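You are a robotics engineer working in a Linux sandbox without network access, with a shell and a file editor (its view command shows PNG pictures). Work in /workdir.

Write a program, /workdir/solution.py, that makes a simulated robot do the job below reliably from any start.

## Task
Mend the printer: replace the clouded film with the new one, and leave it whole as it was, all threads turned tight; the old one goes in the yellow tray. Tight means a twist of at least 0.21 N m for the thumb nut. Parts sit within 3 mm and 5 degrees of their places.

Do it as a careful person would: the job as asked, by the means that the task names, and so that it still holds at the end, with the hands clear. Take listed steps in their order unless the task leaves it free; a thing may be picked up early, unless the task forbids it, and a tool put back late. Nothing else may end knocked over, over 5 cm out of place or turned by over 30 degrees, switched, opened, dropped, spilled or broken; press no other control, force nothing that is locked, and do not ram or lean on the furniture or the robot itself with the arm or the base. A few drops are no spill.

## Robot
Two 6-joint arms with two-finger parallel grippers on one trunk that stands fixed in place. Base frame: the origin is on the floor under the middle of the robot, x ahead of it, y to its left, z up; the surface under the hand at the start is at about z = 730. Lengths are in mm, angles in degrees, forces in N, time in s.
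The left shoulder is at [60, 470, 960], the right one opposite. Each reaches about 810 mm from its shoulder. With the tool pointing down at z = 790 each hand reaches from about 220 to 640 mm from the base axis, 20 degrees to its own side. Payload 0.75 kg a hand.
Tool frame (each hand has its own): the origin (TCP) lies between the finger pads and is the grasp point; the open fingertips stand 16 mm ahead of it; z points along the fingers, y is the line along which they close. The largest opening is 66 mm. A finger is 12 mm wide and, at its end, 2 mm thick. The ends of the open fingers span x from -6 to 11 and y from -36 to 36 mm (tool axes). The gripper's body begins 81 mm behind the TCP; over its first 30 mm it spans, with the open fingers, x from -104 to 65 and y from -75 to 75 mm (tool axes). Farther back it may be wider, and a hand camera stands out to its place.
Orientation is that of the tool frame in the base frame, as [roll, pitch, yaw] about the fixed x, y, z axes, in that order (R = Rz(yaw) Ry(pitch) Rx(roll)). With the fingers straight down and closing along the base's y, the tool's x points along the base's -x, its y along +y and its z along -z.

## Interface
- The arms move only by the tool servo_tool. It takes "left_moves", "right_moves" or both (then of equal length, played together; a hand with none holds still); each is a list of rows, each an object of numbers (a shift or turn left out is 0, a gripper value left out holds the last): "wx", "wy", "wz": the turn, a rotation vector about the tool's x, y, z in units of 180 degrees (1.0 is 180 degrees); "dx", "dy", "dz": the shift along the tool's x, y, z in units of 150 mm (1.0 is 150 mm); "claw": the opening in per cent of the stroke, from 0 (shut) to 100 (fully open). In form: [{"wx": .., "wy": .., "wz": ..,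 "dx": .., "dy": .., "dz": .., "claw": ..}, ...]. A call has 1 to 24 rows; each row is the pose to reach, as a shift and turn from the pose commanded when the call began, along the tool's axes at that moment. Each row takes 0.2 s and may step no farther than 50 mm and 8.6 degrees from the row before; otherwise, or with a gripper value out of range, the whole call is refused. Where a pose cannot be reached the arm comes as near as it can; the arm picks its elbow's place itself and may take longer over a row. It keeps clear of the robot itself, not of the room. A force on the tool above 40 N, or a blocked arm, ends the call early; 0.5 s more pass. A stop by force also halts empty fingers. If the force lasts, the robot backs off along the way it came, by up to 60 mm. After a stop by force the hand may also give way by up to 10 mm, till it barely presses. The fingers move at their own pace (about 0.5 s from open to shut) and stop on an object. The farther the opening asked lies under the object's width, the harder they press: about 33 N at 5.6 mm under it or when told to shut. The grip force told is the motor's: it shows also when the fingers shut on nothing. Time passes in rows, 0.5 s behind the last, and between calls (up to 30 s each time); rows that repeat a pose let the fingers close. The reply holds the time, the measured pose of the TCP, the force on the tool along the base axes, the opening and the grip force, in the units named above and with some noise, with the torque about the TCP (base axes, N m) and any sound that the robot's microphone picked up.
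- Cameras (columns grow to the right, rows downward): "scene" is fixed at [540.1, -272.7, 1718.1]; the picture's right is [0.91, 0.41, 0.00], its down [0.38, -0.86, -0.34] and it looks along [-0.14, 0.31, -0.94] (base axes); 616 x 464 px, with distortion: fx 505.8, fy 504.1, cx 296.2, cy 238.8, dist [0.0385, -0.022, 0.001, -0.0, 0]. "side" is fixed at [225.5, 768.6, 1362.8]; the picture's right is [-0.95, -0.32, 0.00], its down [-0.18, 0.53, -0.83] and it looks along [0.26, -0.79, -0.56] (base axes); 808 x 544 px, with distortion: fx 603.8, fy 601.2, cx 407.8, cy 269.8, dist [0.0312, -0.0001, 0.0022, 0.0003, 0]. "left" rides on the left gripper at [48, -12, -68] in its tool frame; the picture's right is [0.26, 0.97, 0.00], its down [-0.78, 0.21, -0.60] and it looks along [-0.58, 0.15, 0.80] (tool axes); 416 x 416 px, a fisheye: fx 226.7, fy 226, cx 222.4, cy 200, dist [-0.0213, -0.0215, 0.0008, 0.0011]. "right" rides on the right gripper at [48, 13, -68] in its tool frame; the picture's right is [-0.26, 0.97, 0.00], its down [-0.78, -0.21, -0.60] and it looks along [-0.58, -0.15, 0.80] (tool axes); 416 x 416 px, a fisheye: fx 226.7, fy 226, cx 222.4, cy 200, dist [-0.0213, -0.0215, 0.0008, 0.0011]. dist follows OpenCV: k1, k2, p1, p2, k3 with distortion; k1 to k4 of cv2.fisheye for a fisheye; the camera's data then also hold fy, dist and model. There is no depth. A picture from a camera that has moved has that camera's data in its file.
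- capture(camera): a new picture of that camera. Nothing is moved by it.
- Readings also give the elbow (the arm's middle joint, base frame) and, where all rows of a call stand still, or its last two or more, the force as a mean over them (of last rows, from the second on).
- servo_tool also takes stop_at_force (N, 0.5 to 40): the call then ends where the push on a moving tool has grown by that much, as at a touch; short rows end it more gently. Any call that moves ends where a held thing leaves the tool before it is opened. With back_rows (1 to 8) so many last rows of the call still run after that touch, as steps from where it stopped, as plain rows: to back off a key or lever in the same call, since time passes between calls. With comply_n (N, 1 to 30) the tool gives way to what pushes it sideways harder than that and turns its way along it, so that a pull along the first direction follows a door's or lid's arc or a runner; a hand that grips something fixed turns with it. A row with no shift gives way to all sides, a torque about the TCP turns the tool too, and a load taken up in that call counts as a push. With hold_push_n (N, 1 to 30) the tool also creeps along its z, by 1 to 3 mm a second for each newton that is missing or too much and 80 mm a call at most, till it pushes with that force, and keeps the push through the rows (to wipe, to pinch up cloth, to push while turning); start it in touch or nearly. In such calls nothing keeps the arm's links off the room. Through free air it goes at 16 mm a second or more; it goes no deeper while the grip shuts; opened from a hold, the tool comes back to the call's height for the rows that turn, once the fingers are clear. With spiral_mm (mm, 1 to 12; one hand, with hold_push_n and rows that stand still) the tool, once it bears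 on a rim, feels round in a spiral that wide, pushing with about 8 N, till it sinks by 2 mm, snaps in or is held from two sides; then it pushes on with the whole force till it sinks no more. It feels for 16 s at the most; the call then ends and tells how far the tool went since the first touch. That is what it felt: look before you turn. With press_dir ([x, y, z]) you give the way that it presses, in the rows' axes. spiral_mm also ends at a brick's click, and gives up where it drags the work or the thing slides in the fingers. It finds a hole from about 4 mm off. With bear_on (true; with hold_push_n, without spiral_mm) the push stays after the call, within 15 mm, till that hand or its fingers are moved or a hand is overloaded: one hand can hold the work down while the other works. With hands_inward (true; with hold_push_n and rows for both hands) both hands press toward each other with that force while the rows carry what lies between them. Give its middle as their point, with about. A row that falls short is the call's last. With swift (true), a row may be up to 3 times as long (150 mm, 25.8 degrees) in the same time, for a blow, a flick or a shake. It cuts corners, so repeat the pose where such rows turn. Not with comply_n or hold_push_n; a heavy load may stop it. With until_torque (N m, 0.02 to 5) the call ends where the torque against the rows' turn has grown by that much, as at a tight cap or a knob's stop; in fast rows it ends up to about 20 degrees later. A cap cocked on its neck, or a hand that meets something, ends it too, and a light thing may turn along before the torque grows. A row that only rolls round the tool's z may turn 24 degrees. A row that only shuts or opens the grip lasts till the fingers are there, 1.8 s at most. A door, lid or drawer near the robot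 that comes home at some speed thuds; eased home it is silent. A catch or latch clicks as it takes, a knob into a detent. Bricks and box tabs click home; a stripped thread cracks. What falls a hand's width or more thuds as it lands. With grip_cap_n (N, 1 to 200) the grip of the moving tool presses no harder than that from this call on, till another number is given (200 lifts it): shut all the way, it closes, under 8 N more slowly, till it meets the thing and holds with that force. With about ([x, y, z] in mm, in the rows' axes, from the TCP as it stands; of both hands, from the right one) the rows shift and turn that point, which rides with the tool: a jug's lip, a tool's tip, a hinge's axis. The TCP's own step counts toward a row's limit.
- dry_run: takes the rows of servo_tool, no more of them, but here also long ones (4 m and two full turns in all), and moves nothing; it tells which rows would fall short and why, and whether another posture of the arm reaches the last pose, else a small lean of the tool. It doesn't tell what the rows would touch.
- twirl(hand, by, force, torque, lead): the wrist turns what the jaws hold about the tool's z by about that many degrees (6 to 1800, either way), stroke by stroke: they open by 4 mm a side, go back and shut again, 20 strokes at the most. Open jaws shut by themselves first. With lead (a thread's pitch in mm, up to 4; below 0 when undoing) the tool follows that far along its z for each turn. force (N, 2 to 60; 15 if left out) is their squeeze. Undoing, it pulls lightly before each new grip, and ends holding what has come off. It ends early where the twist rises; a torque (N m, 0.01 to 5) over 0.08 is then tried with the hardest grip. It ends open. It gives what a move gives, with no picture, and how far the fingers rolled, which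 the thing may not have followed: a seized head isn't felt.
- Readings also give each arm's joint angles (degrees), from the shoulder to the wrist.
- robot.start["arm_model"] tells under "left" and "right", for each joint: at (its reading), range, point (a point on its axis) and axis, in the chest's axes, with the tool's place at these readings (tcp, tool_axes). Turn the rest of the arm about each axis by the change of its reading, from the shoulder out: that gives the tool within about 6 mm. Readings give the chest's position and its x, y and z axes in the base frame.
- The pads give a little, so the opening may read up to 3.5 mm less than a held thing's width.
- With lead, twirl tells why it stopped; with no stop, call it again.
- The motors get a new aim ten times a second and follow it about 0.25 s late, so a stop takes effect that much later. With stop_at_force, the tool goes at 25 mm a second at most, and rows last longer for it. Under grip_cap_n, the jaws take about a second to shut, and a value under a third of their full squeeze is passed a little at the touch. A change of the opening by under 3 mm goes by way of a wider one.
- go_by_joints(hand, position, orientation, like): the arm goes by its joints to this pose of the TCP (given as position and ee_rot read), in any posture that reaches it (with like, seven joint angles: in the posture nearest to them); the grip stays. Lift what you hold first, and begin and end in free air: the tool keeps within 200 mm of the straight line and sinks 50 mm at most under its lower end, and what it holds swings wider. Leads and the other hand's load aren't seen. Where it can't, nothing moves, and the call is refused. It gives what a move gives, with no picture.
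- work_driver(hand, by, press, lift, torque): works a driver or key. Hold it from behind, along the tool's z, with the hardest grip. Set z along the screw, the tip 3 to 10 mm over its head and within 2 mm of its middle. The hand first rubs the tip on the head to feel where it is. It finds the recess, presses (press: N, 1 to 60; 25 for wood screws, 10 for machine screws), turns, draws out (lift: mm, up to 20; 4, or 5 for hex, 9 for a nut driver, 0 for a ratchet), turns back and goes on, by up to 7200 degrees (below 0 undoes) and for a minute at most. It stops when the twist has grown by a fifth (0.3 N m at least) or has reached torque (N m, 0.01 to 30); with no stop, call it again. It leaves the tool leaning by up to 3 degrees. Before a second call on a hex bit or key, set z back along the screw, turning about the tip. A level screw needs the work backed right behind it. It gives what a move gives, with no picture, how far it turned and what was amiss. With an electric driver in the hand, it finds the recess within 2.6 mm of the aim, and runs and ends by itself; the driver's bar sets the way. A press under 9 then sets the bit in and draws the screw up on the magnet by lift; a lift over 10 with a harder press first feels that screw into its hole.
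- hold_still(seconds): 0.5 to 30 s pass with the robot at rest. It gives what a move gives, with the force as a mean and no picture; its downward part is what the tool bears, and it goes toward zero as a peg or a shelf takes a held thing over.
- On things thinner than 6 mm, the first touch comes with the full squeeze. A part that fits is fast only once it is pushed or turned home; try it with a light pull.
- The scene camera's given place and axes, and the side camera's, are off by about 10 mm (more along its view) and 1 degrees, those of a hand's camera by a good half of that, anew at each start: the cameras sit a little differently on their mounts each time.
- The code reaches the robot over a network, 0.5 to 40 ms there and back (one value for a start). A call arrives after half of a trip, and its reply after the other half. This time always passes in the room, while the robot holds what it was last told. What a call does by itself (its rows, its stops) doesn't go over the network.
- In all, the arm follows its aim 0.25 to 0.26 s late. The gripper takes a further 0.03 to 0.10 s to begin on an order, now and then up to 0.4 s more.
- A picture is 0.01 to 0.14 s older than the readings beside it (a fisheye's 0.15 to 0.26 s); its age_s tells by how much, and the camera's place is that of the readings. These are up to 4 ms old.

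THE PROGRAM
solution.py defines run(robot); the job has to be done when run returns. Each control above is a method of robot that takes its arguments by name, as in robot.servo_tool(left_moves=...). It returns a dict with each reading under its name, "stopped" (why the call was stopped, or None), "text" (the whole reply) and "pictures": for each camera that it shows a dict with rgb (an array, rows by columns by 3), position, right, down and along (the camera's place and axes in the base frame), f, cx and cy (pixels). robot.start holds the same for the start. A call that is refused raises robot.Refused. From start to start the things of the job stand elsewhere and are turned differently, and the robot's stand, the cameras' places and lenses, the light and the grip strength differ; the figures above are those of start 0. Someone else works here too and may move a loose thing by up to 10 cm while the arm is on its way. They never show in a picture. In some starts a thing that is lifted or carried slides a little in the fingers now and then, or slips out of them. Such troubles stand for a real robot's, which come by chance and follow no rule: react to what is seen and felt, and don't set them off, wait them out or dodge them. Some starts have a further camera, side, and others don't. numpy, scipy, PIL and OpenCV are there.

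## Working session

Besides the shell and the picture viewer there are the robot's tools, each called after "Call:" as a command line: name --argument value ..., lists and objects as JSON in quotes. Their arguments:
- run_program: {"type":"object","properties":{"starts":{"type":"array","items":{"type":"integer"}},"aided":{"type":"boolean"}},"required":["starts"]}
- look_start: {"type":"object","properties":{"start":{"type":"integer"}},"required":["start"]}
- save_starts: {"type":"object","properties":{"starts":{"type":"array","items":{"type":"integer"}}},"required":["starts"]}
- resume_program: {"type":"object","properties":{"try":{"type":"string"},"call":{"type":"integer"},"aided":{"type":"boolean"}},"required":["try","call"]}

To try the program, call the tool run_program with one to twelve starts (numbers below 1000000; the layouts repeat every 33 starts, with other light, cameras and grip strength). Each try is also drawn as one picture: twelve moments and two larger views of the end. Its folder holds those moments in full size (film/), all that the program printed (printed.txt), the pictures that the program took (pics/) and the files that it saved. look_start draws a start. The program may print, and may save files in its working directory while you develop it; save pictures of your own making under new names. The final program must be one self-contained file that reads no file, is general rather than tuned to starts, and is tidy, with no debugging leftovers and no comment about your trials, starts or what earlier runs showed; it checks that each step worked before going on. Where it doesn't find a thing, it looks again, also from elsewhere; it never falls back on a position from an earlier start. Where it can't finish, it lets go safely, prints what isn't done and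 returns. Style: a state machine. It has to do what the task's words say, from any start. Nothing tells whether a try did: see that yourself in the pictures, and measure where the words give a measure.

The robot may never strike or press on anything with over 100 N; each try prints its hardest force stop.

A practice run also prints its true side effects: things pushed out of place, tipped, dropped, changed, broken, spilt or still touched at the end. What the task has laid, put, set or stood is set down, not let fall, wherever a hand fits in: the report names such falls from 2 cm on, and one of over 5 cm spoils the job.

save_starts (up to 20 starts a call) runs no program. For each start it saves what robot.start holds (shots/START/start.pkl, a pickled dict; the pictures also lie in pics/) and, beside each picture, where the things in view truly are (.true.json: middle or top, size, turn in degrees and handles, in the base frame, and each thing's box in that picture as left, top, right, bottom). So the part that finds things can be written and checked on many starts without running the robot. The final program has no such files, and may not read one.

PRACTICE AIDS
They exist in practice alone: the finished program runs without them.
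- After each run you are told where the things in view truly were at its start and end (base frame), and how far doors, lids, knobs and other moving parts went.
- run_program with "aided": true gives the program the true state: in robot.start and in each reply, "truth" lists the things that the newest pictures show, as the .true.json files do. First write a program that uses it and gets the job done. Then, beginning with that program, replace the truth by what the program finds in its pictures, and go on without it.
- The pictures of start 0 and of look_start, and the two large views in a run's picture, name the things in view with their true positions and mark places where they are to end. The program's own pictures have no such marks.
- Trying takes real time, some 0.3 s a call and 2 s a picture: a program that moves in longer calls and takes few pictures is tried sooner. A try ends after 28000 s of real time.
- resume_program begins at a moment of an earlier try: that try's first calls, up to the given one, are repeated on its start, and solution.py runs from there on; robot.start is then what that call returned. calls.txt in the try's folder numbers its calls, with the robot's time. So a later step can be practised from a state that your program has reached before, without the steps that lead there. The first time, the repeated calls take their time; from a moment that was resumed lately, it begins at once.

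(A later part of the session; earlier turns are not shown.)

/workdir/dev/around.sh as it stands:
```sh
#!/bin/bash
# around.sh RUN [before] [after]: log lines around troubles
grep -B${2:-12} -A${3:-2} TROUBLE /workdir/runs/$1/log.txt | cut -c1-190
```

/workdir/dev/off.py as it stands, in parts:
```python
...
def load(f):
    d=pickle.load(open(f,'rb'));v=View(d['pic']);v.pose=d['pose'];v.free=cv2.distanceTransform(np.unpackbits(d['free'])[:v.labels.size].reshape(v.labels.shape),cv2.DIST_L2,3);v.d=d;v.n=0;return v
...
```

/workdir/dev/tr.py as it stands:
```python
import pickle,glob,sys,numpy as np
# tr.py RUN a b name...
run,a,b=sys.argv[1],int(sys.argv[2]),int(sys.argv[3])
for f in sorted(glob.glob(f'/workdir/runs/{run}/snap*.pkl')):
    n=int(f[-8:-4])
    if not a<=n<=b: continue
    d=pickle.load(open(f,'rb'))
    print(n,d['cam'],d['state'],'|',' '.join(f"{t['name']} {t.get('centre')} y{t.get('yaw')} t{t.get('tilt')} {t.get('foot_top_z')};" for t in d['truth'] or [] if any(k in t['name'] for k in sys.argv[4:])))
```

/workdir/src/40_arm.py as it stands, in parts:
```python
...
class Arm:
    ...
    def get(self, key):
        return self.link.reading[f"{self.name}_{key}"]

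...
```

Call:
run_program --starts '[135,136,137,139,141,142,143,144,145,146,147,149]' --aided true

```text
start 135: the program ran to its end; ended at 733 s after 519 calls; force stops 0; side effects: none; picture: runs/022_start135/film.png
truly, at the start (base frame, mm): new film middle [427.0, -238.0, 740.0], turned -16.0 degrees; vat frame middle [383.0, -25.0, 809.0], turned -90.0 degrees; thumb nut middle [383.0, 61.0, 832.0], turned -90.0 degrees; thumb nut middle [383.0, -111.0, 832.0], turned -90.0 degrees; clouded film middle [373.0, -25.0, 800.0], turned -90.0 degrees; yellow tray top [355.0, 225.0, 734.0], turned -90.0 degrees; yellow tray middle [355.0, 225.0, 742.0], turned -90.0 degrees; small printer middle [405.0, -25.0, 837.0], turned -90.0 degrees; vat film leaflet middle [632.0, 216.0, 863.0], turned -93.0 degrees
truly, at the end (base frame, mm): new film middle [373.0, -24.0, 800.0], turned -90.0 degrees; vat frame middle [383.0, -24.0, 809.0], turned -90.0 degrees; thumb nut middle [382.0, 61.0, 832.0], turned 9.0 degrees; thumb nut middle [383.0, -111.0, 832.0], turned -125.0 degrees; clouded film middle [360.0, 225.0, 744.0], turned 0.0 degrees; yellow tray top [355.0, 225.0, 734.0], turned -90.0 degrees; magnet tin middle [405.0, 510.0, 738.0], turned -98.0 degrees; towing bollard middle [495.0, -555.0, 743.0], turned -98.0 degrees; printed van middle [285.0, 515.0, 739.0], turned 10.0 degrees; brown parts box right back ear middle [417.0, 616.0, 731.0], turned to 0.0 degrees (shut 90.0, open 0.0); brown parts box right side middle [333.0, 616.0, 731.0], turned to 0.0 degrees (shut 90.0, open 0.0); towing winch middle [500.0, -635.0, 744.0], turned -80.0 degrees; brown parts box right lid wing middle [499.0, 627.0, 731.0], turned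 to 0.0 degrees (shut 90.0, open 0.0); brown parts box right front ear middle [247.0, 616.0, 731.0], turned to -0.0 degrees (shut 90.0, open 0.0); brown parts box back wall middle [418.0, 720.0, 731.0], turned to -0.0 degrees (shut 90.0, open 0.0); brown parts box middle [333.0, 720.0, 731.0], turned -90.0 degrees
truly, parts that move: brown parts box right back ear turns from 90 (shut) to 0 (open) degrees: 0 at the start, 0 to 0 on the way, 0 at the end; brown parts box right side turns from 90 (shut) to 0 (open) degrees: 0 at the start, 0 to 0 on the way, 0 at the end; brown parts box right lid wing turns from 90 (shut) to 0 (open) degrees: 0 at the start, 0 to 0 on the way, 0 at the end; brown parts box right front ear turns from 90 (shut) to 0 (open) degrees: -0 at the start, -0 to -0 on the way, -0 at the end; brown parts box back wall turns from 90 (shut) to 0 (open) degrees: -0 at the start, -0 to -0 on the way, -0 at the end; brown parts box lid turns from 90 (shut) to 0 (open) degrees: -0 at the start, -0 to -0 on the way, -0 at the end; brown parts box front wall turns from 90 (shut) to 0 (open) degrees: -0 at the start, -0 to -0 on the way, -0 at the end
pick: stopped in row 3 (right hand): the held thing left the tool; the commanded pose is now the measured one
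set_down: the frame is not where it was set down
pick: the frame is not where it was
The new film is in, both thumb nuts are tight, and the clouded film lies in the tray.

start 136: the program ran to its end; ended at 736 s after 553 calls; force stops 0; side effects: none; picture: runs/022_start136/film.png
truly, at the start (base frame, mm): new film middle [510.0, -192.0, 740.0], turned 161.0 degrees; vat frame middle [433.0, 25.0, 809.0], turned -90.0 degrees; thumb nut middle [433.0, 111.0, 832.0], turned -90.0 degrees; thumb nut middle [433.0, -61.0, 832.0], turned -90.0 degrees; clouded film middle [423.0, 25.0, 800.0], turned -90.0 degrees; yellow tray top [405.0, 275.0, 734.0], turned -90.0 degrees; small printer middle [455.0, 25.0, 837.0], turned -90.0 degrees; yellow tray middle [405.0, 275.0, 742.0], turned -90.0 degrees; vat film leaflet middle [706.0, 301.0, 863.0], turned -81.0 degrees
truly, at the end (base frame, mm): new film middle [423.0, 25.0, 800.0], turned -90.0 degrees; vat frame middle [433.0, 26.0, 809.0], turned -90.0 degrees; thumb nut middle [433.0, 111.0, 832.0], turned 137.0 degrees; thumb nut middle [432.0, -61.0, 832.0], turned -165.0 degrees; clouded film middle [409.0, 277.0, 744.0], turned 0.0 degrees; yellow tray top [405.0, 275.0, 734.0], turned -90.0 degrees; deckhouse middle [460.0, -548.0, 747.0], turned -95.0 degrees; ballast block middle [380.0, -575.0, 739.0], turned -82.0 degrees; magnet tin middle [455.0, 560.0, 738.0], turned -98.0 degrees; printed van middle [335.0, 565.0, 739.0], turned 10.0 degrees; towing bollard middle [545.0, -505.0, 743.0], turned -98.0 degrees; towing winch middle [550.0, -585.0, 744.0], turned -80.0 degrees; brown parts box right side middle [383.0, 666.0, 731.0], turned to 0.0 degrees (shut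 90.0, open 0.0); brown parts box right back ear middle [467.0, 666.0, 731.0], turned to 0.0 degrees (shut 90.0, open 0.0); brown parts box right front ear middle [297.0, 666.0, 731.0], turned to -0.0 degrees (shut 90.0, open 0.0); yellow tray middle [405.0, 275.0, 742.0], turned -90.0 degrees
truly, parts that move: brown parts box right side turns from 90 (shut) to 0 (open) degrees: 0 at the start, 0 to 0 on the way, 0 at the end; brown parts box right back ear turns from 90 (shut) to 0 (open) degrees: 0 at the start, 0 to 0 on the way, 0 at the end; brown parts box right front ear turns from 90 (shut) to 0 (open) degrees: -0 at the start, -0 to -0 on the way, -0 at the end; brown parts box right lid wing turns from 90 (shut) to 0 (open) degrees: 0 at the start, 0 to 0 on the way, 0 at the end
tighten: the right thumb nut does not get tight
The new film is in, both thumb nuts are tight, and the clouded film lies in the tray.

start 137: the program ran to its end; ended at 694 s after 509 calls; force stops 0; side effects: none; picture: runs/022_start137/film.png
truly, at the start (base frame, mm): new film middle [277.0, -195.0, 740.0], turned -110.0 degrees; vat frame middle [383.0, 25.0, 809.0], turned -90.0 degrees; thumb nut middle [383.0, 111.0, 832.0], turned -90.0 degrees; thumb nut middle [383.0, -61.0, 832.0], turned -90.0 degrees; clouded film middle [373.0, 25.0, 800.0], turned -90.0 degrees; yellow tray top [355.0, 275.0, 734.0], turned -90.0 degrees; small printer middle [405.0, 25.0, 837.0], turned -90.0 degrees; yellow tray middle [355.0, 275.0, 742.0], turned -90.0 degrees; vat film leaflet middle [660.0, 206.0, 863.0], turned -101.0 degrees
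truly, at the end (base frame, mm): new film middle [371.0, 25.0, 800.0], turned -91.0 degrees; vat frame middle [383.0, 26.0, 809.0], turned -91.0 degrees; thumb nut middle [383.0, 111.0, 832.0], turned 13.0 degrees; thumb nut middle [381.0, -61.0, 832.0], turned 65.0 degrees; clouded film middle [359.0, 278.0, 744.0], turned 0.0 degrees; yellow tray top [355.0, 275.0, 734.0], turned -90.0 degrees; deckhouse middle [410.0, -548.0, 747.0], turned -95.0 degrees; magnet tin middle [405.0, 560.0, 738.0], turned -98.0 degrees; towing bollard middle [495.0, -505.0, 743.0], turned -98.0 degrees; towing winch middle [500.0, -585.0, 744.0], turned -80.0 degrees; printed van middle [285.0, 565.0, 739.0], turned 10.0 degrees; brown parts box right back ear middle [417.0, 666.0, 731.0], turned to 0.0 degrees (shut 90.0, open 0.0); brown parts box right side middle [333.0, 666.0, 731.0], turned to 0.0 degrees (shut 90.0, open 0.0); brown parts box right lid wing middle [499.0, 677.0, 731.0], turned to 0.0 degrees (shut 90.0, open 0.0); yellow tray middle [355.0, 275.0, 742.0], turned -90.0 degrees; brown parts box back wall middle [418.0, 770.0, 731.0], turned to -0.0 degrees (shut 90.0, open 0.0)
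truly, parts that move: brown parts box right back ear turns from 90 (shut) to 0 (open) degrees: 0 at the start, 0 to 0 on the way, 0 at the end; brown parts box right side turns from 90 (shut) to 0 (open) degrees: 0 at the start, 0 to 0 on the way, 0 at the end; brown parts box right lid wing turns from 90 (shut) to 0 (open) degrees: 0 at the start, 0 to 0 on the way, 0 at the end; brown parts box right front ear turns from 90 (shut) to 0 (open) degrees: -0 at the start, -0 to -0 on the way, -0 at the end; brown parts box back wall turns from 90 (shut) to 0 (open) degrees: -0 at the start, -0 to -0 on the way, -0 at the end
The new film is in, both thumb nuts are tight, and the clouded film lies in the tray.

start 139: the program ran to its end; ended at 989 s after 678 calls; force stops 0; side effects: none; picture: runs/022_start139/film.png
truly, at the start (base frame, mm): new film middle [383.0, -190.0, 740.0], turned -9.0 degrees; vat frame middle [433.0, 75.0, 809.0], turned -90.0 degrees; thumb nut middle [433.0, 161.0, 832.0], turned -90.0 degrees; thumb nut middle [433.0, -11.0, 832.0], turned -90.0 degrees; clouded film middle [423.0, 75.0, 800.0], turned -90.0 degrees; yellow tray top [405.0, 325.0, 734.0], turned -90.0 degrees; small printer middle [455.0, 75.0, 837.0], turned -90.0 degrees; yellow tray middle [405.0, 325.0, 742.0], turned -90.0 degrees
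truly, at the end (base frame, mm): new film middle [420.0, 71.0, 800.0], turned -92.0 degrees; vat frame middle [429.0, 72.0, 809.0], turned -92.0 degrees; thumb nut middle [433.0, 157.0, 832.0], turned -157.0 degrees; thumb nut middle [427.0, -15.0, 832.0], turned -78.0 degrees; clouded film middle [414.0, 325.0, 744.0], turned 0.0 degrees; yellow tray top [405.0, 325.0, 734.0], turned -90.0 degrees; deckhouse middle [460.0, -498.0, 747.0], turned -95.0 degrees; magnet tin middle [455.0, 610.0, 738.0], turned -98.0 degrees; printed van middle [335.0, 615.0, 739.0], turned 10.0 degrees; towing winch middle [550.0, -535.0, 744.0], turned -80.0 degrees; towing bollard middle [545.0, -455.0, 743.0], turned -98.0 degrees; yellow tray middle [405.0, 325.0, 742.0], turned -90.0 degrees; brown parts box right side middle [383.0, 716.0, 731.0], turned to 0.0 degrees (shut 90.0, open 0.0); brown parts box right back ear middle [467.0, 716.0, 731.0], turned to 0.0 degrees (shut 90.0, open 0.0); brown parts box right front ear middle [297.0, 716.0, 731.0], turned to -0.0 degrees (shut 90.0, open 0.0); brown parts box right lid wing middle [549.0, 727.0, 731.0], turned to 0.0 degrees (shut 90.0, open 0.0)
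truly, parts that move: brown parts box right side turns from 90 (shut) to 0 (open) degrees: 0 at the start, 0 to 0 on the way, 0 at the end; brown parts box right back ear turns from 90 (shut) to 0 (open) degrees: 0 at the start, 0 to 0 on the way, 0 at the end; brown parts box right front ear turns from 90 (shut) to 0 (open) degrees: -0 at the start, -0 to -0 on the way, -0 at the end; brown parts box right lid wing turns from 90 (shut) to 0 (open) degrees: 0 at the start, 0 to 0 on the way, 0 at the end
pick: the frame does not show in the hand
The new film is in, both thumb nuts are tight, and the clouded film lies in the tray.

start 141: the program ran to its end; ended at 644 s after 436 calls; force stops 0; side effects: none; picture: runs/022_start141/film.png
truly, at the start (base frame, mm): new film middle [473.0, -336.0, 740.0], turned -20.0 degrees; vat frame middle [383.0, -75.0, 809.0], turned -90.0 degrees; thumb nut middle [383.0, 11.0, 832.0], turned -90.0 degrees; thumb nut middle [383.0, -161.0, 832.0], turned -90.0 degrees; clouded film middle [373.0, -75.0, 800.0], turned -90.0 degrees; yellow tray top [355.0, 175.0, 734.0], turned -90.0 degrees; small printer middle [405.0, -75.0, 837.0], turned -90.0 degrees; yellow tray middle [355.0, 175.0, 742.0], turned -90.0 degrees; vat film leaflet middle [666.0, 99.0, 863.0], turned -106.0 degrees; sealed resin bottle middle [740.0, -300.0, 822.0], turned -98.0 degrees
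truly, at the end (base frame, mm): new film middle [373.0, -75.0, 800.0], turned -90.0 degrees; vat frame middle [384.0, -74.0, 809.0], turned -90.0 degrees; thumb nut middle [383.0, 11.0, 832.0], turned 44.0 degrees; thumb nut middle [383.0, -161.0, 832.0], turned 39.0 degrees; clouded film middle [360.0, 173.0, 744.0], turned -180.0 degrees; yellow tray top [355.0, 175.0, 734.0], turned -90.0 degrees; magnet tin middle [405.0, 460.0, 738.0], turned -98.0 degrees; brown parts box right back ear middle [417.0, 566.0, 731.0], turned to 0.0 degrees (shut 90.0, open 0.0); printed van middle [285.0, 465.0, 739.0], turned 10.0 degrees; brown parts box right side middle [333.0, 566.0, 731.0], turned to 0.0 degrees (shut 90.0, open 0.0); deckhouse middle [410.0, -648.0, 747.0], turned -95.0 degrees; towing bollard middle [495.0, -605.0, 743.0], turned -98.0 degrees; brown parts box right lid wing middle [499.0, 577.0, 731.0], turned to 0.0 degrees (shut 90.0, open 0.0); brown parts box right front ear middle [247.0, 566.0, 731.0], turned to -0.0 degrees (shut 90.0, open 0.0); brown parts box back wall middle [418.0, 670.0, 731.0], turned to -0.0 degrees (shut 90.0, open 0.0); ballast block middle [330.0, -675.0, 739.0], turned -82.0 degrees
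truly, parts that move: brown parts box right back ear turns from 90 (shut) to 0 (open) degrees: 0 at the start, 0 to 0 on the way, 0 at the end; brown parts box right side turns from 90 (shut) to 0 (open) degrees: 0 at the start, 0 to 0 on the way, 0 at the end; brown parts box right lid wing turns from 90 (shut) to 0 (open) degrees: 0 at the start, 0 to 0 on the way, 0 at the end; brown parts box right front ear turns from 90 (shut) to 0 (open) degrees: -0 at the start, -0 to -0 on the way, -0 at the end; brown parts box back wall turns from 90 (shut) to 0 (open) degrees: -0 at the start, -0 to -0 on the way, -0 at the end; brown parts box lid turns from 90 (shut) to 0 (open) degrees: -0 at the start, -0 to -0 on the way, -0 at the end
The new film is in, both thumb nuts are tight, and the clouded film lies in the tray.

start 142: the program ran to its end; ended at 918 s after 622 calls; force stops 0; side effects: none; picture: runs/022_start142/film.png
truly, at the start (base frame, mm): new film middle [412.0, -337.0, 740.0], turned 29.0 degrees; vat frame middle [483.0, -75.0, 809.0], turned -90.0 degrees; thumb nut middle [483.0, 11.0, 832.0], turned -90.0 degrees; thumb nut middle [483.0, -161.0, 832.0], turned -90.0 degrees; clouded film middle [473.0, -75.0, 800.0], turned -90.0 degrees; yellow tray top [455.0, 175.0, 734.0], turned -90.0 degrees; yellow tray middle [455.0, 175.0, 742.0], turned -90.0 degrees; small printer middle [505.0, -75.0, 837.0], turned -90.0 degrees
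truly, at the end (base frame, mm): new film middle [470.0, -72.0, 800.0], turned -89.0 degrees; vat frame middle [481.0, -72.0, 809.0], turned -89.0 degrees; thumb nut middle [479.0, 13.0, 832.0], turned 101.0 degrees; thumb nut middle [482.0, -159.0, 832.0], turned 58.0 degrees; clouded film middle [455.0, 177.0, 744.0], turned -1.0 degrees; yellow tray top [455.0, 175.0, 734.0], turned -90.0 degrees; printed van middle [385.0, 465.0, 739.0], turned 10.0 degrees; brown parts box right front ear middle [347.0, 566.0, 731.0], turned to -0.0 degrees (shut 90.0, open 0.0); brown parts box right side middle [433.0, 566.0, 731.0], turned to 0.0 degrees (shut 90.0, open 0.0); magnet tin middle [505.0, 460.0, 738.0], turned -98.0 degrees; brown parts box right back ear middle [517.0, 566.0, 731.0], turned to 0.0 degrees (shut 90.0, open 0.0); deckhouse middle [510.0, -648.0, 747.0], turned -95.0 degrees; brown parts box front wall middle [349.0, 670.0, 731.0], turned to -0.0 degrees (shut 90.0, open 0.0); ballast block middle [430.0, -675.0, 739.0], turned -82.0 degrees; brown parts box middle [433.0, 670.0, 731.0], turned -90.0 degrees; brown parts box wall top middle [323.0, 670.0, 731.0], turned to -0.0 degrees (shut 90.0, open 0.0)
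truly, parts that move: brown parts box right side turns from 90 (shut) to 0 (open) degrees: 0 at the start, 0 to 0 on the way, 0 at the end; brown parts box right front ear turns from 90 (shut) to 0 (open) degrees: -0 at the start, -0 to -0 on the way, -0 at the end; brown parts box right back ear turns from 90 (shut) to 0 (open) degrees: 0 at the start, 0 to 0 on the way, 0 at the end; brown parts box front wall turns from 90 (shut) to 0 (open) degrees: -0 at the start, -0 to -0 on the way, -0 at the end; brown parts box wall top turns from 90 (shut) to 0 (open) degrees: -0 at the start, -0 to -0 on the way, -0 at the end; brown parts box inner wall turns from 90 (shut) to 0 (open) degrees: 0 at the start, 0 to 0 on the way, 0 at the end
pick: the left thumb nut has moved
The new film is in, both thumb nuts are tight, and the clouded film lies in the tray.

start 143: the program ran to its end; ended at 691 s after 489 calls; force stops 0; side effects: none; picture: runs/022_start143/film.png
truly, at the start (base frame, mm): new film middle [373.0, -285.0, 740.0], turned 30.0 degrees; vat frame middle [433.0, 25.0, 809.0], turned -90.0 degrees; thumb nut middle [433.0, 111.0, 832.0], turned -90.0 degrees; thumb nut middle [433.0, -61.0, 832.0], turned -90.0 degrees; clouded film middle [423.0, 25.0, 800.0], turned -90.0 degrees; yellow tray top [405.0, 275.0, 734.0], turned -90.0 degrees; yellow tray middle [405.0, 275.0, 742.0], turned -90.0 degrees; small printer middle [455.0, 25.0, 837.0], turned -90.0 degrees; vat film leaflet middle [731.0, 187.0, 863.0], turned -98.0 degrees; printed van middle [335.0, 565.0, 739.0], turned 10.0 degrees; magnet tin middle [455.0, 560.0, 738.0], turned -98.0 degrees
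truly, at the end (base frame, mm): new film middle [423.0, 25.0, 800.0], turned -90.0 degrees; vat frame middle [433.0, 26.0, 809.0], turned -90.0 degrees; thumb nut middle [433.0, 111.0, 832.0], turned 102.0 degrees; thumb nut middle [433.0, -61.0, 832.0], turned 7.0 degrees; clouded film middle [412.0, 278.0, 744.0], turned 0.0 degrees; yellow tray top [405.0, 275.0, 734.0], turned -90.0 degrees; deckhouse middle [460.0, -548.0, 747.0], turned -95.0 degrees; magnet tin middle [455.0, 560.0, 738.0], turned -98.0 degrees; printed van middle [335.0, 565.0, 739.0], turned 10.0 degrees; towing bollard middle [545.0, -505.0, 743.0], turned -98.0 degrees; towing winch middle [550.0, -585.0, 744.0], turned -80.0 degrees; brown parts box right side middle [383.0, 666.0, 731.0], turned to 0.0 degrees (shut 90.0, open 0.0); brown parts box right back ear middle [467.0, 666.0, 731.0], turned to 0.0 degrees (shut 90.0, open 0.0); brown parts box right front ear middle [297.0, 666.0, 731.0], turned to -0.0 degrees (shut 90.0, open 0.0); yellow tray middle [405.0, 275.0, 742.0], turned -90.0 degrees; brown parts box right lid wing middle [549.0, 677.0, 731.0], turned to 0.0 degrees (shut 90.0, open 0.0)
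truly, parts that move: brown parts box right side turns from 90 (shut) to 0 (open) degrees: 0 at the start, 0 to 0 on the way, 0 at the end; brown parts box right back ear turns from 90 (shut) to 0 (open) degrees: 0 at the start, 0 to 0 on the way, 0 at the end; brown parts box right front ear turns from 90 (shut) to 0 (open) degrees: -0 at the start, -0 to -0 on the way, -0 at the end; brown parts box right lid wing turns from 90 (shut) to 0 (open) degrees: 0 at the start, 0 to 0 on the way, 0 at the end; brown parts box back wall turns from 90 (shut) to 0 (open) degrees: -0 at the start, -0 to -0 on the way, -0 at the end
The new film is in, both thumb nuts are tight, and the clouded film lies in the tray.

start 144: the program ran to its end; ended at 712 s after 544 calls; force stops 0; side effects: none; picture: runs/022_start144/film.png
truly, at the start (base frame, mm): new film middle [515.0, -232.0, 740.0], turned -87.0 degrees; vat frame middle [433.0, -25.0, 809.0], turned -90.0 degrees; thumb nut middle [433.0, 61.0, 832.0], turned -90.0 degrees; thumb nut middle [433.0, -111.0, 832.0], turned -90.0 degrees; clouded film middle [423.0, -25.0, 800.0], turned -90.0 degrees; yellow tray top [405.0, 225.0, 734.0], turned -90.0 degrees; small printer middle [455.0, -25.0, 837.0], turned -90.0 degrees; yellow tray middle [405.0, 225.0, 742.0], turned -90.0 degrees; vat film leaflet middle [697.0, 191.0, 863.0], turned -95.0 degrees
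truly, at the end (base frame, mm): new film middle [422.0, -26.0, 800.0], turned -90.0 degrees; vat frame middle [433.0, -24.0, 809.0], turned -90.0 degrees; thumb nut middle [433.0, 61.0, 832.0], turned -135.0 degrees; thumb nut middle [432.0, -111.0, 832.0], turned -36.0 degrees; clouded film middle [411.0, 227.0, 744.0], turned -1.0 degrees; yellow tray top [405.0, 225.0, 734.0], turned -90.0 degrees; magnet tin middle [455.0, 510.0, 738.0], turned -98.0 degrees; printed van middle [335.0, 515.0, 739.0], turned 10.0 degrees; deckhouse middle [460.0, -598.0, 747.0], turned -95.0 degrees; ballast block middle [380.0, -625.0, 739.0], turned -82.0 degrees; brown parts box right side middle [383.0, 616.0, 731.0], turned to 0.0 degrees (shut 90.0, open 0.0); brown parts box right back ear middle [467.0, 616.0, 731.0], turned to 0.0 degrees (shut 90.0, open 0.0); towing bollard middle [545.0, -555.0, 743.0], turned -98.0 degrees; brown parts box right front ear middle [297.0, 616.0, 731.0], turned to -0.0 degrees (shut 90.0, open 0.0); towing winch middle [550.0, -635.0, 744.0], turned -80.0 degrees; brown parts box right lid wing middle [549.0, 627.0, 731.0], turned to 0.0 degrees (shut 90.0, open 0.0)
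truly, parts that move: brown parts box right side turns from 90 (shut) to 0 (open) degrees: 0 at the start, 0 to 0 on the way, 0 at the end; brown parts box right back ear turns from 90 (shut) to 0 (open) degrees: 0 at the start, 0 to 0 on the way, 0 at the end; brown parts box right front ear turns from 90 (shut) to 0 (open) degrees: -0 at the start, -0 to -0 on the way, -0 at the end; brown parts box right lid wing turns from 90 (shut) to 0 (open) degrees: 0 at the start, 0 to 0 on the way, 0 at the end; brown parts box back wall turns from 90 (shut) to 0 (open) degrees: -0 at the start, -0 to -0 on the way, -0 at the end; brown parts box front wall turns from 90 (shut) to 0 (open) degrees: -0 at the start, -0 to -0 on the way, -0 at the end
The new film is in, both thumb nuts are tight, and the clouded film lies in the tray.

start 145: the program ran to its end; ended at 677 s after 470 calls; force stops 0; side effects: none; picture: runs/022_start145/film.png
truly, at the start (base frame, mm): new film middle [533.0, -339.0, 740.0], turned 79.0 degrees; vat frame middle [433.0, -125.0, 809.0], turned -90.0 degrees; thumb nut middle [433.0, -39.0, 832.0], turned -90.0 degrees; thumb nut middle [433.0, -211.0, 832.0], turned -90.0 degrees; clouded film middle [423.0, -125.0, 800.0], turned -90.0 degrees; yellow tray top [405.0, 125.0, 734.0], turned -90.0 degrees; small printer middle [455.0, -125.0, 837.0], turned -90.0 degrees; yellow tray middle [405.0, 125.0, 742.0], turned -90.0 degrees; vat film leaflet middle [725.0, 132.0, 863.0], turned -98.0 degrees; printed van middle [335.0, 415.0, 739.0], turned 10.0 degrees
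truly, at the end (base frame, mm): new film middle [423.0, -125.0, 800.0], turned -90.0 degrees; vat frame middle [432.0, -124.0, 809.0], turned -90.0 degrees; thumb nut middle [432.0, -39.0, 832.0], turned 79.0 degrees; thumb nut middle [433.0, -211.0, 832.0], turned 146.0 degrees; clouded film middle [406.0, 127.0, 744.0], turned 0.0 degrees; yellow tray top [405.0, 125.0, 734.0], turned -90.0 degrees; brown parts box right side middle [383.0, 516.0, 731.0], turned to 0.0 degrees (shut 90.0, open 0.0); brown parts box right back ear middle [467.0, 516.0, 731.0], turned to 0.0 degrees (shut 90.0, open 0.0); magnet tin middle [455.0, 410.0, 738.0], turned -98.0 degrees; printed van middle [335.0, 415.0, 739.0], turned 10.0 degrees; brown parts box right front ear middle [296.0, 516.0, 731.0], turned to -0.0 degrees (shut 90.0, open 0.0); brown parts box middle [383.0, 620.0, 731.0], turned -90.0 degrees; brown parts box back wall middle [467.0, 620.0, 731.0], turned to -0.0 degrees (shut 90.0, open 0.0); brown parts box right lid wing middle [549.0, 527.0, 731.0], turned to 0.0 degrees (shut 90.0, open 0.0); brown parts box front wall middle [299.0, 620.0, 731.0], turned to -0.0 degrees (shut 90.0, open 0.0); brown parts box wall top middle [273.0, 620.0, 731.0], turned to -0.0 degrees (shut 90.0, open 0.0)
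truly, parts that move: brown parts box right side turns from 90 (shut) to 0 (open) degrees: 0 at the start, 0 to 0 on the way, 0 at the end; brown parts box right back ear turns from 90 (shut) to 0 (open) degrees: 0 at the start, 0 to 0 on the way, 0 at the end; brown parts box right front ear turns from 90 (shut) to 0 (open) degrees: -0 at the start, -0 to -0 on the way, -0 at the end; brown parts box back wall turns from 90 (shut) to 0 (open) degrees: -0 at the start, -0 to -0 on the way, -0 at the end; brown parts box right lid wing turns from 90 (shut) to 0 (open) degrees: 0 at the start, 0 to 0 on the way, 0 at the end; brown parts box front wall turns from 90 (shut) to 0 (open) degrees: -0 at the start, -0 to -0 on the way, -0 at the end; brown parts box wall top turns from 90 (shut) to 0 (open) degrees: -0 at the start, -0 to -0 on the way, -0 at the end
The new film is in, both thumb nuts are tight, and the clouded film lies in the tray.

start 146: the program ran to its end; ended at 609 s after 412 calls; force stops 0; side effects: none; picture: runs/022_start146/film.png
truly, at the start (base frame, mm): new film middle [426.0, -343.0, 740.0], turned -93.0 degrees; vat frame middle [433.0, -25.0, 809.0], turned -90.0 degrees; thumb nut middle [433.0, 61.0, 832.0], turned -90.0 degrees; thumb nut middle [433.0, -111.0, 832.0], turned -90.0 degrees; clouded film middle [423.0, -25.0, 800.0], turned -90.0 degrees; yellow tray top [405.0, 225.0, 734.0], turned -90.0 degrees; yellow tray middle [405.0, 225.0, 742.0], turned -90.0 degrees; small printer middle [455.0, -25.0, 837.0], turned -90.0 degrees; vat film leaflet middle [712.0, 203.0, 863.0], turned -79.0 degrees
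truly, at the end (base frame, mm): new film middle [423.0, -24.0, 800.0], turned -90.0 degrees; vat frame middle [433.0, -24.0, 809.0], turned -90.0 degrees; thumb nut middle [433.0, 61.0, 832.0], turned -140.0 degrees; thumb nut middle [432.0, -111.0, 832.0], turned 38.0 degrees; clouded film middle [409.0, 228.0, 744.0], turned 0.0 degrees; yellow tray top [405.0, 225.0, 734.0], turned -90.0 degrees; printed van middle [335.0, 515.0, 739.0], turned 10.0 degrees; magnet tin middle [455.0, 510.0, 738.0], turned -98.0 degrees; deckhouse middle [460.0, -598.0, 747.0], turned -95.0 degrees; ballast block middle [380.0, -625.0, 739.0], turned -82.0 degrees; brown parts box right side middle [383.0, 616.0, 731.0], turned to 0.0 degrees (shut 90.0, open 0.0); towing bollard middle [545.0, -555.0, 743.0], turned -98.0 degrees; brown parts box right back ear middle [467.0, 616.0, 731.0], turned to 0.0 degrees (shut 90.0, open 0.0); brown parts box right front ear middle [297.0, 616.0, 731.0], turned to -0.0 degrees (shut 90.0, open 0.0); towing winch middle [550.0, -635.0, 744.0], turned -80.0 degrees; brown parts box right lid wing middle [549.0, 627.0, 731.0], turned to 0.0 degrees (shut 90.0, open 0.0)
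truly, parts that move: brown parts box right side turns from 90 (shut) to 0 (open) degrees: 0 at the start, 0 to 0 on the way, 0 at the end; brown parts box right back ear turns from 90 (shut) to 0 (open) degrees: 0 at the start, 0 to 0 on the way, 0 at the end; brown parts box right front ear turns from 90 (shut) to 0 (open) degrees: -0 at the start, -0 to -0 on the way, -0 at the end; brown parts box right lid wing turns from 90 (shut) to 0 (open) degrees: 0 at the start, 0 to 0 on the way, 0 at the end; brown parts box back wall turns from 90 (shut) to 0 (open) degrees: -0 at the start, -0 to -0 on the way, -0 at the end; brown parts box front wall turns from 90 (shut) to 0 (open) degrees: -0 at the start, -0 to -0 on the way, -0 at the end; brown parts box inner wall turns from 90 (shut) to 0 (open) degrees: 0 at the start, 0 to 0 on the way, 0 at the end
The new film is in, both thumb nuts are tight, and the clouded film lies in the tray.

start 147: the program ran to its end; ended at 700 s after 481 calls; force stops 0; side effects: none; picture: runs/022_start147/film.png
truly, at the start (base frame, mm): new film middle [309.0, -315.0, 740.0], turned 130.0 degrees; vat frame middle [383.0, -25.0, 809.0], turned -90.0 degrees; thumb nut middle [383.0, 61.0, 832.0], turned -90.0 degrees; thumb nut middle [383.0, -111.0, 832.0], turned -90.0 degrees; clouded film middle [373.0, -25.0, 800.0], turned -90.0 degrees; yellow tray top [355.0, 225.0, 734.0], turned -90.0 degrees; small printer middle [405.0, -25.0, 837.0], turned -90.0 degrees; yellow tray middle [355.0, 225.0, 742.0], turned -90.0 degrees; vat film leaflet middle [658.0, 213.0, 863.0], turned -100.0 degrees
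truly, at the end (base frame, mm): new film middle [374.0, -25.0, 800.0], turned -90.0 degrees; vat frame middle [384.0, -24.0, 809.0], turned -90.0 degrees; thumb nut middle [383.0, 61.0, 832.0], turned 16.0 degrees; thumb nut middle [383.0, -111.0, 832.0], turned 12.0 degrees; clouded film middle [356.0, 229.0, 744.0], turned 0.0 degrees; yellow tray top [355.0, 225.0, 734.0], turned -90.0 degrees; magnet tin middle [405.0, 510.0, 738.0], turned -98.0 degrees; deckhouse middle [410.0, -598.0, 747.0], turned -95.0 degrees; towing bollard middle [495.0, -555.0, 743.0], turned -98.0 degrees; printed van middle [285.0, 515.0, 739.0], turned 10.0 degrees; brown parts box right back ear middle [417.0, 616.0, 731.0], turned to 0.0 degrees (shut 90.0, open 0.0); brown parts box right side middle [333.0, 616.0, 731.0], turned to 0.0 degrees (shut 90.0, open 0.0); ballast block middle [330.0, -625.0, 739.0], turned -82.0 degrees; towing winch middle [500.0, -635.0, 744.0], turned -80.0 degrees; brown parts box right lid wing middle [499.0, 627.0, 731.0], turned to 0.0 degrees (shut 90.0, open 0.0); brown parts box right front ear middle [247.0, 616.0, 731.0], turned to -0.0 degrees (shut 90.0, open 0.0)
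truly, parts that move: brown parts box right back ear turns from 90 (shut) to 0 (open) degrees: 0 at the start, 0 to 0 on the way, 0 at the end; brown parts box right side turns from 90 (shut) to 0 (open) degrees: 0 at the start, 0 to 0 on the way, 0 at the end; brown parts box right lid wing turns from 90 (shut) to 0 (open) degrees: 0 at the start, 0 to 0 on the way, 0 at the end; brown parts box right front ear turns from 90 (shut) to 0 (open) degrees: -0 at the start, -0 to -0 on the way, -0 at the end; brown parts box back wall turns from 90 (shut) to 0 (open) degrees: -0 at the start, -0 to -0 on the way, -0 at the end; brown parts box lid turns from 90 (shut) to 0 (open) degrees: -0 at the start, -0 to -0 on the way, -0 at the end
The new film is in, both thumb nuts are tight, and the clouded film lies in the tray.

start 149: the program ran to its end; ended at 693 s after 507 calls; force stops 0; side effects: none; picture: runs/022_start149/film.png
truly, at the start (base frame, mm): new film middle [357.0, -146.0, 740.0], turned -4.0 degrees; vat frame middle [383.0, 25.0, 809.0], turned -90.0 degrees; thumb nut middle [383.0, 111.0, 832.0], turned -90.0 degrees; thumb nut middle [383.0, -61.0, 832.0], turned -90.0 degrees; clouded film middle [373.0, 25.0, 800.0], turned -90.0 degrees; yellow tray top [355.0, 275.0, 734.0], turned -90.0 degrees; small printer middle [405.0, 25.0, 837.0], turned -90.0 degrees; yellow tray middle [355.0, 275.0, 742.0], turned -90.0 degrees; vat film leaflet middle [664.0, 214.0, 863.0], turned -97.0 degrees
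truly, at the end (base frame, mm): new film middle [372.0, 24.0, 800.0], turned -90.0 degrees; vat frame middle [382.0, 26.0, 809.0], turned -90.0 degrees; thumb nut middle [383.0, 111.0, 832.0], turned 40.0 degrees; thumb nut middle [382.0, -61.0, 832.0], turned -55.0 degrees; clouded film middle [358.0, 277.0, 744.0], turned 0.0 degrees; yellow tray top [355.0, 275.0, 734.0], turned -90.0 degrees; deckhouse middle [410.0, -548.0, 747.0], turned -95.0 degrees; magnet tin middle [405.0, 560.0, 738.0], turned -98.0 degrees; towing bollard middle [495.0, -505.0, 743.0], turned -98.0 degrees; towing winch middle [500.0, -585.0, 744.0], turned -80.0 degrees; printed van middle [285.0, 565.0, 739.0], turned 10.0 degrees; brown parts box right back ear middle [417.0, 666.0, 731.0], turned to 0.0 degrees (shut 90.0, open 0.0); brown parts box right side middle [333.0, 666.0, 731.0], turned to 0.0 degrees (shut 90.0, open 0.0); brown parts box right lid wing middle [499.0, 677.0, 731.0], turned to 0.0 degrees (shut 90.0, open 0.0); brown parts box right front ear middle [246.0, 666.0, 731.0], turned to -0.0 degrees (shut 90.0, open 0.0); yellow tray middle [355.0, 275.0, 742.0], turned -90.0 degrees
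truly, parts that move: brown parts box right back ear turns from 90 (shut) to 0 (open) degrees: 0 at the start, 0 to 0 on the way, 0 at the end; brown parts box right side turns from 90 (shut) to 0 (open) degrees: 0 at the start, 0 to 0 on the way, 0 at the end; brown parts box right lid wing turns from 90 (shut) to 0 (open) degrees: 0 at the start, 0 to 0 on the way, 0 at the end; brown parts box right front ear turns from 90 (shut) to 0 (open) degrees: -0 at the start, -0 to -0 on the way, -0 at the end; brown parts box back wall turns from 90 (shut) to 0 (open) degrees: -0 at the start, -0 to -0 on the way, -0 at the end
The new film is in, both thumb nuts are tight, and the clouded film lies in the tray.
```

```bash
cd /workdir && cat > dev/tight.py <<'E'
import sys,glob,re,pickle,numpy as np
for run in sorted(sum([glob.glob(f'/workdir/runs/{p}*') for p in sys.argv[1:]],[])):
    yaws={}
    for f in sorted(glob.glob(run+'/snap*.pkl')):
        d=pickle.load(open(f,'rb'))
        for t in d['truth'] or []:
            if t['name']=='thumb nut' and t['centre'][2]>825: yaws.setdefault('l' if t['centre'][1]>d['printer'][1,3] else 'r',[]).append((int(f[-8:-4]),t['yaw']))
    out=run.split('/')[-1]
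    def at(side,n,after): 
        c=[y for k,y in yaws.get(side,[]) if (k>=n if after else k<=n)]
        return (c[0] if after else c[-1]) if c else np.nan
    start={}
    for l in open(run+'/log.txt'):
        n=int(l[1:].split()[0]) if l.startswith('[') else n
        if 'STATE screw_on' in l: side=l.split('screw_on ')[1][0];start.setdefault(side,at(side,n,False))
        if 'strokes' in l: lean=l.split('(')[1].split(',')[0]
        if 'STATE tighten' in l: out+=f'\n   {side}{lean}:'
        if '  grip' in l: g=n
        if 'tight at' in l:
            t=np.array(re.findall(r'\[(.*?)\]',l)[1].split(),float)
            out+=' %s n%d max%.2f m2 %.2f turn%.0f tot%.0f |'%('no' if 'not' in l else 'OK',len(t)-1,t.max(),((t[1:]+t[:-1])/2).max() if len(t)>1 else 0,(at(side,g,False)-at(side,n,True)+20)%360-20,(start[side]-at(side,n,True)+180)%360-180)
    print(out)
E
python3 dev/tight.py 022
```

```text
022_start135
   r0: no n16 max0.35 m2 0.32 turn82 tot51 | no n7 max0.39 m2 0.34 turn24 tot75 | no n5 max0.39 m2 0.36 turn11 tot86 | OK n2 max0.48 m2 0.44 turn2 tot88 |
   l0: OK n12 max0.53 m2 0.49 turn62 tot31 |
   r0: OK n2 max0.55 m2 0.55 turn0 tot85 |
022_start136
   r0: no n15 max0.24 m2 0.21 turn79 tot46 | no n7 max0.30 m2 0.29 turn26 tot72 | no n7 max0.29 m2 0.29 turn11 tot83 | no n3 max0.30 m2 0.29 turn0 tot83 | no n16 max0.36 m2 0.35 turn16 tot99 | no n3 max0.39 m2 0.36 turn5 tot104 | no n15 max0.40 m2 0.33 turn9 tot113 |
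   r0: no n3 max0.40 m2 0.39 turn5 tot118 | no n3 max0.54 m2 0.41 turn3 tot121 | OK n3 max0.48 m2 0.46 turn2 tot123 |
   l0: OK n12 max0.56 m2 0.52 turn61 tot29 |
   r0: OK n2 max0.68 m2 0.62 turn0 tot123 |
022_start137
   r0: no n16 max0.45 m2 0.43 turn79 tot50 | no n17 max0.39 m2 0.39 turn33 tot83 | no n3 max0.46 m2 0.45 turn4 tot87 | no n13 max0.45 m2 0.41 turn11 tot98 | no n4 max0.39 m2 0.36 turn9 tot107 | OK n2 max0.58 m2 0.52 turn0 tot107 |
   l0: OK n12 max0.55 m2 0.50 turn59 tot30 |
   r0: OK n2 max0.66 m2 0.61 turn0 tot107 |
022_start139
   r20: no n16 max0.31 m2 0.29 turn81 tot56 | no n17 max0.32 m2 0.30 turn32 tot88 | no n5 max0.30 m2 0.28 turn10 tot98 | no n5 max0.47 m2 0.39 turn1 tot99 | no n4 max0.32 m2 0.32 turn1 tot100 | no n4 max0.29 m2 0.28 turn0 tot100 | OK n2 max0.38 m2 0.37 turn-1 tot99 |
   l0: OK n12 max0.56 m2 0.53 turn58 tot28 |
   r20: OK n2 max0.55 m2 0.52 turn0 tot97 |
022_start141
   r0: OK n12 max0.49 m2 0.47 turn61 tot30 |
   l0: OK n11 max0.53 m2 0.47 turn57 tot29 |
   r0: OK n2 max0.62 m2 0.59 turn4 tot34 |
022_start142
   r0: OK n15 max0.51 m2 0.49 turn69 tot36 |
   l30: OK n14 max0.59 m2 0.54 turn79 tot45 |
   r0: OK n2 max0.69 m2 0.67 turn2 tot38 |
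022_start143
   r0: no n16 max0.26 m2 0.24 turn82 tot52 | no n5 max0.30 m2 0.29 turn9 tot61 | no n4 max0.37 m2 0.36 turn11 tot72 | no n11 max0.33 m2 0.32 turn20 tot92 | no n3 max0.37 m2 0.36 turn3 tot95 | no n17 max0.37 m2 0.36 turn3 tot98 | OK n2 max0.48 m2 0.46 turn1 tot99 |
   l0: OK n12 max0.55 m2 0.47 turn60 tot27 |
   r0: OK n2 max0.67 m2 0.63 turn0 tot96 |
022_start144
   r0: no n16 max0.24 m2 0.24 turn83 tot50 | no n17 max0.35 m2 0.32 turn34 tot84 | no n17 max0.43 m2 0.42 turn17 tot101 | no n17 max0.40 m2 0.35 turn4 tot105 | no n17 max0.40 m2 0.40 turn3 tot108 | no n17 max0.41 m2 0.36 turn1 tot109 | OK n2 max0.40 m2 0.35 turn0 tot109 |
   l0: OK n12 max0.48 m2 0.47 turn59 tot28 |
   r0: OK n2 max0.60 m2 0.57 turn0 tot103 |
022_start145
   r0: no n17 max0.47 m2 0.40 turn79 tot51 | no n7 max0.33 m2 0.32 turn19 tot70 | no n3 max0.34 m2 0.34 turn1 tot71 | OK n2 max0.51 m2 0.47 turn1 tot72 |
   l0: OK n12 max0.53 m2 0.49 turn58 tot30 |
   r0: OK n2 max0.63 m2 0.60 turn1 tot69 |
022_start146
   r0: OK n14 max0.54 m2 0.52 turn66 tot32 |
   l0: OK n13 max0.56 m2 0.54 turn62 tot34 |
   r0: OK n2 max0.63 m2 0.59 turn5 tot36 |
022_start147
   r0: no n16 max0.30 m2 0.29 turn80 tot49 | no n17 max0.43 m2 0.40 turn42 tot91 | OK n6 max0.50 m2 0.46 turn5 tot96 |
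   l0: OK n12 max0.53 m2 0.51 turn59 tot29 |
   r0: OK n2 max0.54 m2 0.54 turn0 tot91 |
022_start149
   r0: no n15 max0.25 m2 0.21 turn79 tot43 | no n8 max0.33 m2 0.32 turn27 tot70 | no n6 max0.30 m2 0.29 turn15 tot85 | no n17 max0.38 m2 0.36 turn11 tot96 | no n3 max0.41 m2 0.39 turn3 tot99 | OK n14 max0.41 m2 0.39 turn7 tot106 |
   l0: OK n13 max0.53 m2 0.47 turn64 tot32 |
   r0: OK n2 max0.59 m2 0.55 turn0 tot106 |
```

```bash
cd /workdir && awk '/STATE pick frame/{c++} c>=1{print} /STATE pick clouded/{exit}' runs/022_start135/log.txt | grep -v -e "search scene" -e route -e "settled" | cut -c1-170 | head -64; python3 dev/tr.py 022_start135 130 190 frame | cut -c1-120
```

```text
[127 214s] STATE pick frame cpu 21
[127 214s]   plan frame right yaw -90 lean 0 NoneType [ 249.   -150.    728.98] 180
[129 222s]   look right q 0.94 309 [ 0.93  0.52 -0.18  0.09 -0.03  0.11]
[131 224s]   look right q 0.94 287 [ 0.01  0.19 -0.32  0.12  0.14  0.02]
[133 227s]   grip 8.4 33.3
[134 229s]    slide 9.6 lag 2.8 [-0.6 -1. ] [-0.2, 1.6, -11.0]
[135 230s]    slide 19.2 lag 3.1 [-0.4  -1.05] [0.8, -0.1, -10.5]
[136 232s]    slide 28.8 lag -0.3 [ 0.46 -1.79] [0.1, -1.6, -8.2]
[137 233s]   reply servo_tool ['stopped in row 3 (right hand): the held thing left the tool; the commanded pose is now the measured one']
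[137 233s] TROUBLE stopped in row 3 (right hand): the held thing left the tool; the commanded pose is now the measured one
[137 233s] STATE recover frame cpu 23
[142 237s] STATE decide frame cpu 23
[143 237s] STATE find clouded film cpu 24
[147 246s]   look right q 0.87 153 [-0.07 -0.06  0.44  0.21 -0.13  0.13]
[147 246s]   search right frame q 0.94 126 [384.58 -26.98 793.58] 0 err [ 1.5 -1.1 -2.4] -0 tilt 0
[147 246s] STATE decide frame cpu 25
[148 246s] STATE pick frame cpu 26
[148 246s]   plan frame right yaw 90 lean 0 NoneType [ 249.   -195.    729.19] 179
[150 251s]   look right q 0.93 369 [ 0.08 -0.08  0.09  0.49  0.65  0.17]
[152 253s]   look right q 0.90 427 [-0.53 -0.45  0.13  0.24  0.65  0.23]
[154 256s]   grip 8.4 33.2
[155 257s]    slide 9.6 lag 2.3 [-0.25 -0.05] [4.0, 7.2, -11.0]
[156 259s]    slide 19.2 lag 3.6 [-0.22 -0.03] [4.9, 6.7, -13.1]
[157 260s]    slide 28.8 lag 3.9 [-0.12 -0.  ] [1.4, 4.7, -12.8]
[158 262s]    slide 38.4 lag 2.0 [-0.24 -0.16] [5.3, 9.4, -9.0]
[159 264s]    slide 48.0 lag 3.2 [-1.74 -2.3 ] [0.0, 0.7, -11.0]
[160 264s]   look right q 1.00 130 [ 0.19  0.48  0.65  0.21  0.09 -0.08]
[160 264s]   measure frame q 0.96 231 [-0.37 -0.46 -0.5   0.13  0.55 -0.11] err [ 0.5 -1.9 -0.5] -1 tilt 2
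[160 264s] STATE set_down frame cpu 28
[163 273s]   look right q 1.00 14 [-1.04  1.08 -0.15  0.02 -0.02  0.06]
[163 273s]   measure frame q 0.83 258 [-0.3  -0.02  0.37 -0.23  0.46 -0.14] err [-1.3 -0.7 -0.1] 0 tilt 1
[164 276s]    slide -4.9 lag -1.5 [-0.67 -0.36] [2.1, 3.8, 4.4]
[165 276s]    slide -9.7 lag -0.9 [ 0.02 -0.71] [-7.2, -8.4, 3.4]
[166 277s]    slide -14.6 lag -1.0 [-0.13 -0.02] [-1.4, -3.8, 4.8]
[167 278s]    slide -19.5 lag -1.1 [-0.36 -0.12] [-2.6, -5.0, 3.3]
[168 279s]    slide -24.3 lag -1.4 [ 0.13 -0.5 ] [1.7, 2.7, 2.9]
[169 279s]    slide -29.2 lag -1.7 [-0.49 -0.39] [2.5, 2.8, 4.3]
[170 280s]    slide -34.0 lag 0.7 [0.14 0.8 ] [-6.1, -7.2, 8.8]
[171 281s]    slide -38.9 lag 5.5 [0.78 1.24] [-6.8, -8.7, 19.6]
[175 285s]   look right q 1.00 25 [-1.39  1.01 -0.21  0.01  0.    0.09]
[175 285s]   search right frame NOT FOUND
[175 285s] TROUBLE the frame is not where it was set down
[175 285s] STATE recover frame cpu 31
[179 290s] STATE decide frame cpu 31
[180 290s] STATE find clouded film cpu 32
[184 297s]   look right q 0.88 220 [-0.82  1.47  1.31  0.25 -0.51  0.13]
[184 297s]   search right frame q 0.76 214 [ 251.08 -194.35  728.1 ] 179 err [-0.9 -1.4 -1.9] 0 tilt 0
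[184 297s] STATE decide frame cpu 34
[185 297s] STATE pick clouded film cpu 37
131 right pick frame | vat frame [383.0, -25.0, 809.0] y-90.0 t0 [796.0, 822.0];
143 scene decide frame | vat frame [383.0, -26.0, 809.0] y-90.0 t0 [796.0, 822.0];
145 scene find clouded film | vat frame [383.0, -26.0, 809.0] y-90.0 t0 [796.0, 822.0];
147 right find clouded film | vat frame [383.0, -26.0, 809.0] y-90.0 t0 [796.0, 822.0];
148 scene decide frame | vat frame [383.0, -26.0, 809.0] y-90.0 t0 [796.0, 822.0];
150 right pick frame | vat frame [383.0, -26.0, 809.0] y-90.0 t0 [796.0, 822.0];
152 right pick frame | vat frame [383.0, -26.0, 809.0] y-90.0 t0 [796.0, 822.0];
160 right pick frame | vat frame [381.0, -28.0, 852.0] y-90.0 t2 [837.0, 868.0];
163 right set_down frame | vat frame [251.0, -195.0, 776.0] y89.0 t1 [762.0, 791.0];
175 right set_down frame | vat frame [252.0, -193.0, 743.0] y89.0 t0 [730.0, 756.0];
180 scene decide frame | vat frame [252.0, -193.0, 743.0] y89.0 t0 [730.0, 756.0];
182 scene find clouded film | vat frame [252.0, -193.0, 743.0] y89.0 t0 [730.0, 756.0];
184 right find clouded film | vat frame [252.0, -193.0, 743.0] y89.0 t0 [730.0, 756.0];
185 scene decide frame | vat frame [252.0, -193.0, 743.0] y89.0 t0 [730.0, 756.0];
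188 left pick clouded film | vat frame [252.0, -193.0, 743.0] y89.0 t0 [730.0, 756.0];
190 left pick clouded film | vat frame [252.0, -193.0, 743.0] y89.0 t0 [730.0, 756.0];
```

```bash
cd /workdir && export OMP_NUM_THREADS=1 OPENBLAS_NUM_THREADS=1; grep -B3 TROUBLE runs/022_start135/log.txt | tail -4 | cut -c1-170;  dev/around.sh 022_start139 4 8; dev/around.sh 022_start142 2 0; grep "frame" runs/022_*/log.txt | grep -E "(search (left|right)|measure) frame q" | sed -E 's/.* q ([0-9.]+) .*/\1/' | sort -n | awk '{a[NR]=$1} END{for(i=0;i<=10;i++) printf "%s ", a[int(1+(NR-1)*i/10)]; print NR}'
```

```text
[251 380s]   route right 829 0 14 [30. 27.]
[253 387s]   look right q 0.96 26 [-0.25  1.78  0.41  0.09 -0.   -0.18]
[253 387s]   search right frame NOT FOUND
[253 387s] TROUBLE the frame is not where it was
[318 507s]    settled 4 [ 0.09 -0.35 -1.44  0.02 -0.09 -0.14]
[319 508s]   grip 8.5 32.7
[321 510s]   look left q 0.92 54 [ 2.19 -1.19 -0.59 -0.16 -0.33  0.09]
[321 510s]   measure frame q 0.75 216 [-1.17 -0.03 -1.52 -0.3   2.39  0.09] err [ 7.5  2.2 -1.7] 1 tilt 0
[321 510s] TROUBLE the frame does not show in the hand
[321 510s] STATE recover frame cpu 53
[324 513s]   look left q 0.96 76 [ 1.53 -1.34 -1.26 -0.25 -0.43  0.13]
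[324 513s]   measure frame q 0.83 237 [ 0.02  0.03 -0.25  0.25 -0.66 -0.11] err [ 6.5  2.6 -0.8] 0 tilt 1
[325 513s]   search scene left thumb nut q 1.00 16 [275.59 -31.71 729.51] 90 err [ 6.6  0.3 -0.5] 0 tilt 0
[325 513s]   search scene right thumb nut q 1.00 30 [469.98 -90.87 731.01] 60 err [7.9 0.1 1. ] 1 tilt 0
[325 513s]   search scene clouded film q 0.97 138 [420.62 335.19 735.96] 90 err [6.5 0.1 1.8] 0 tilt 0
[325 513s]   search scene tray q 0.88 63 [414.19 328.19 729.09] 90 err [ 9.2  3.2 -0.9] -90 tilt 0
[325 513s]   plan frame left yaw 90 lean 0 Printer [0. 0. 6.] 0
[432 643s]   look left q 0.69 29 [ 1.07 -0.71  0.06 -0.11  0.08  0.04]
[432 643s]   search left left thumb nut q 1.00 62 [327.47  26.06 729.2 ] 122 err [ 7.3 -1.9 -0.8] -1 tilt 0
[432 643s] TROUBLE the left thumb nut has moved
0.68 0.77 0.84 0.89 0.92 0.95 0.96 0.98 0.99 1.00 1.00 149
```

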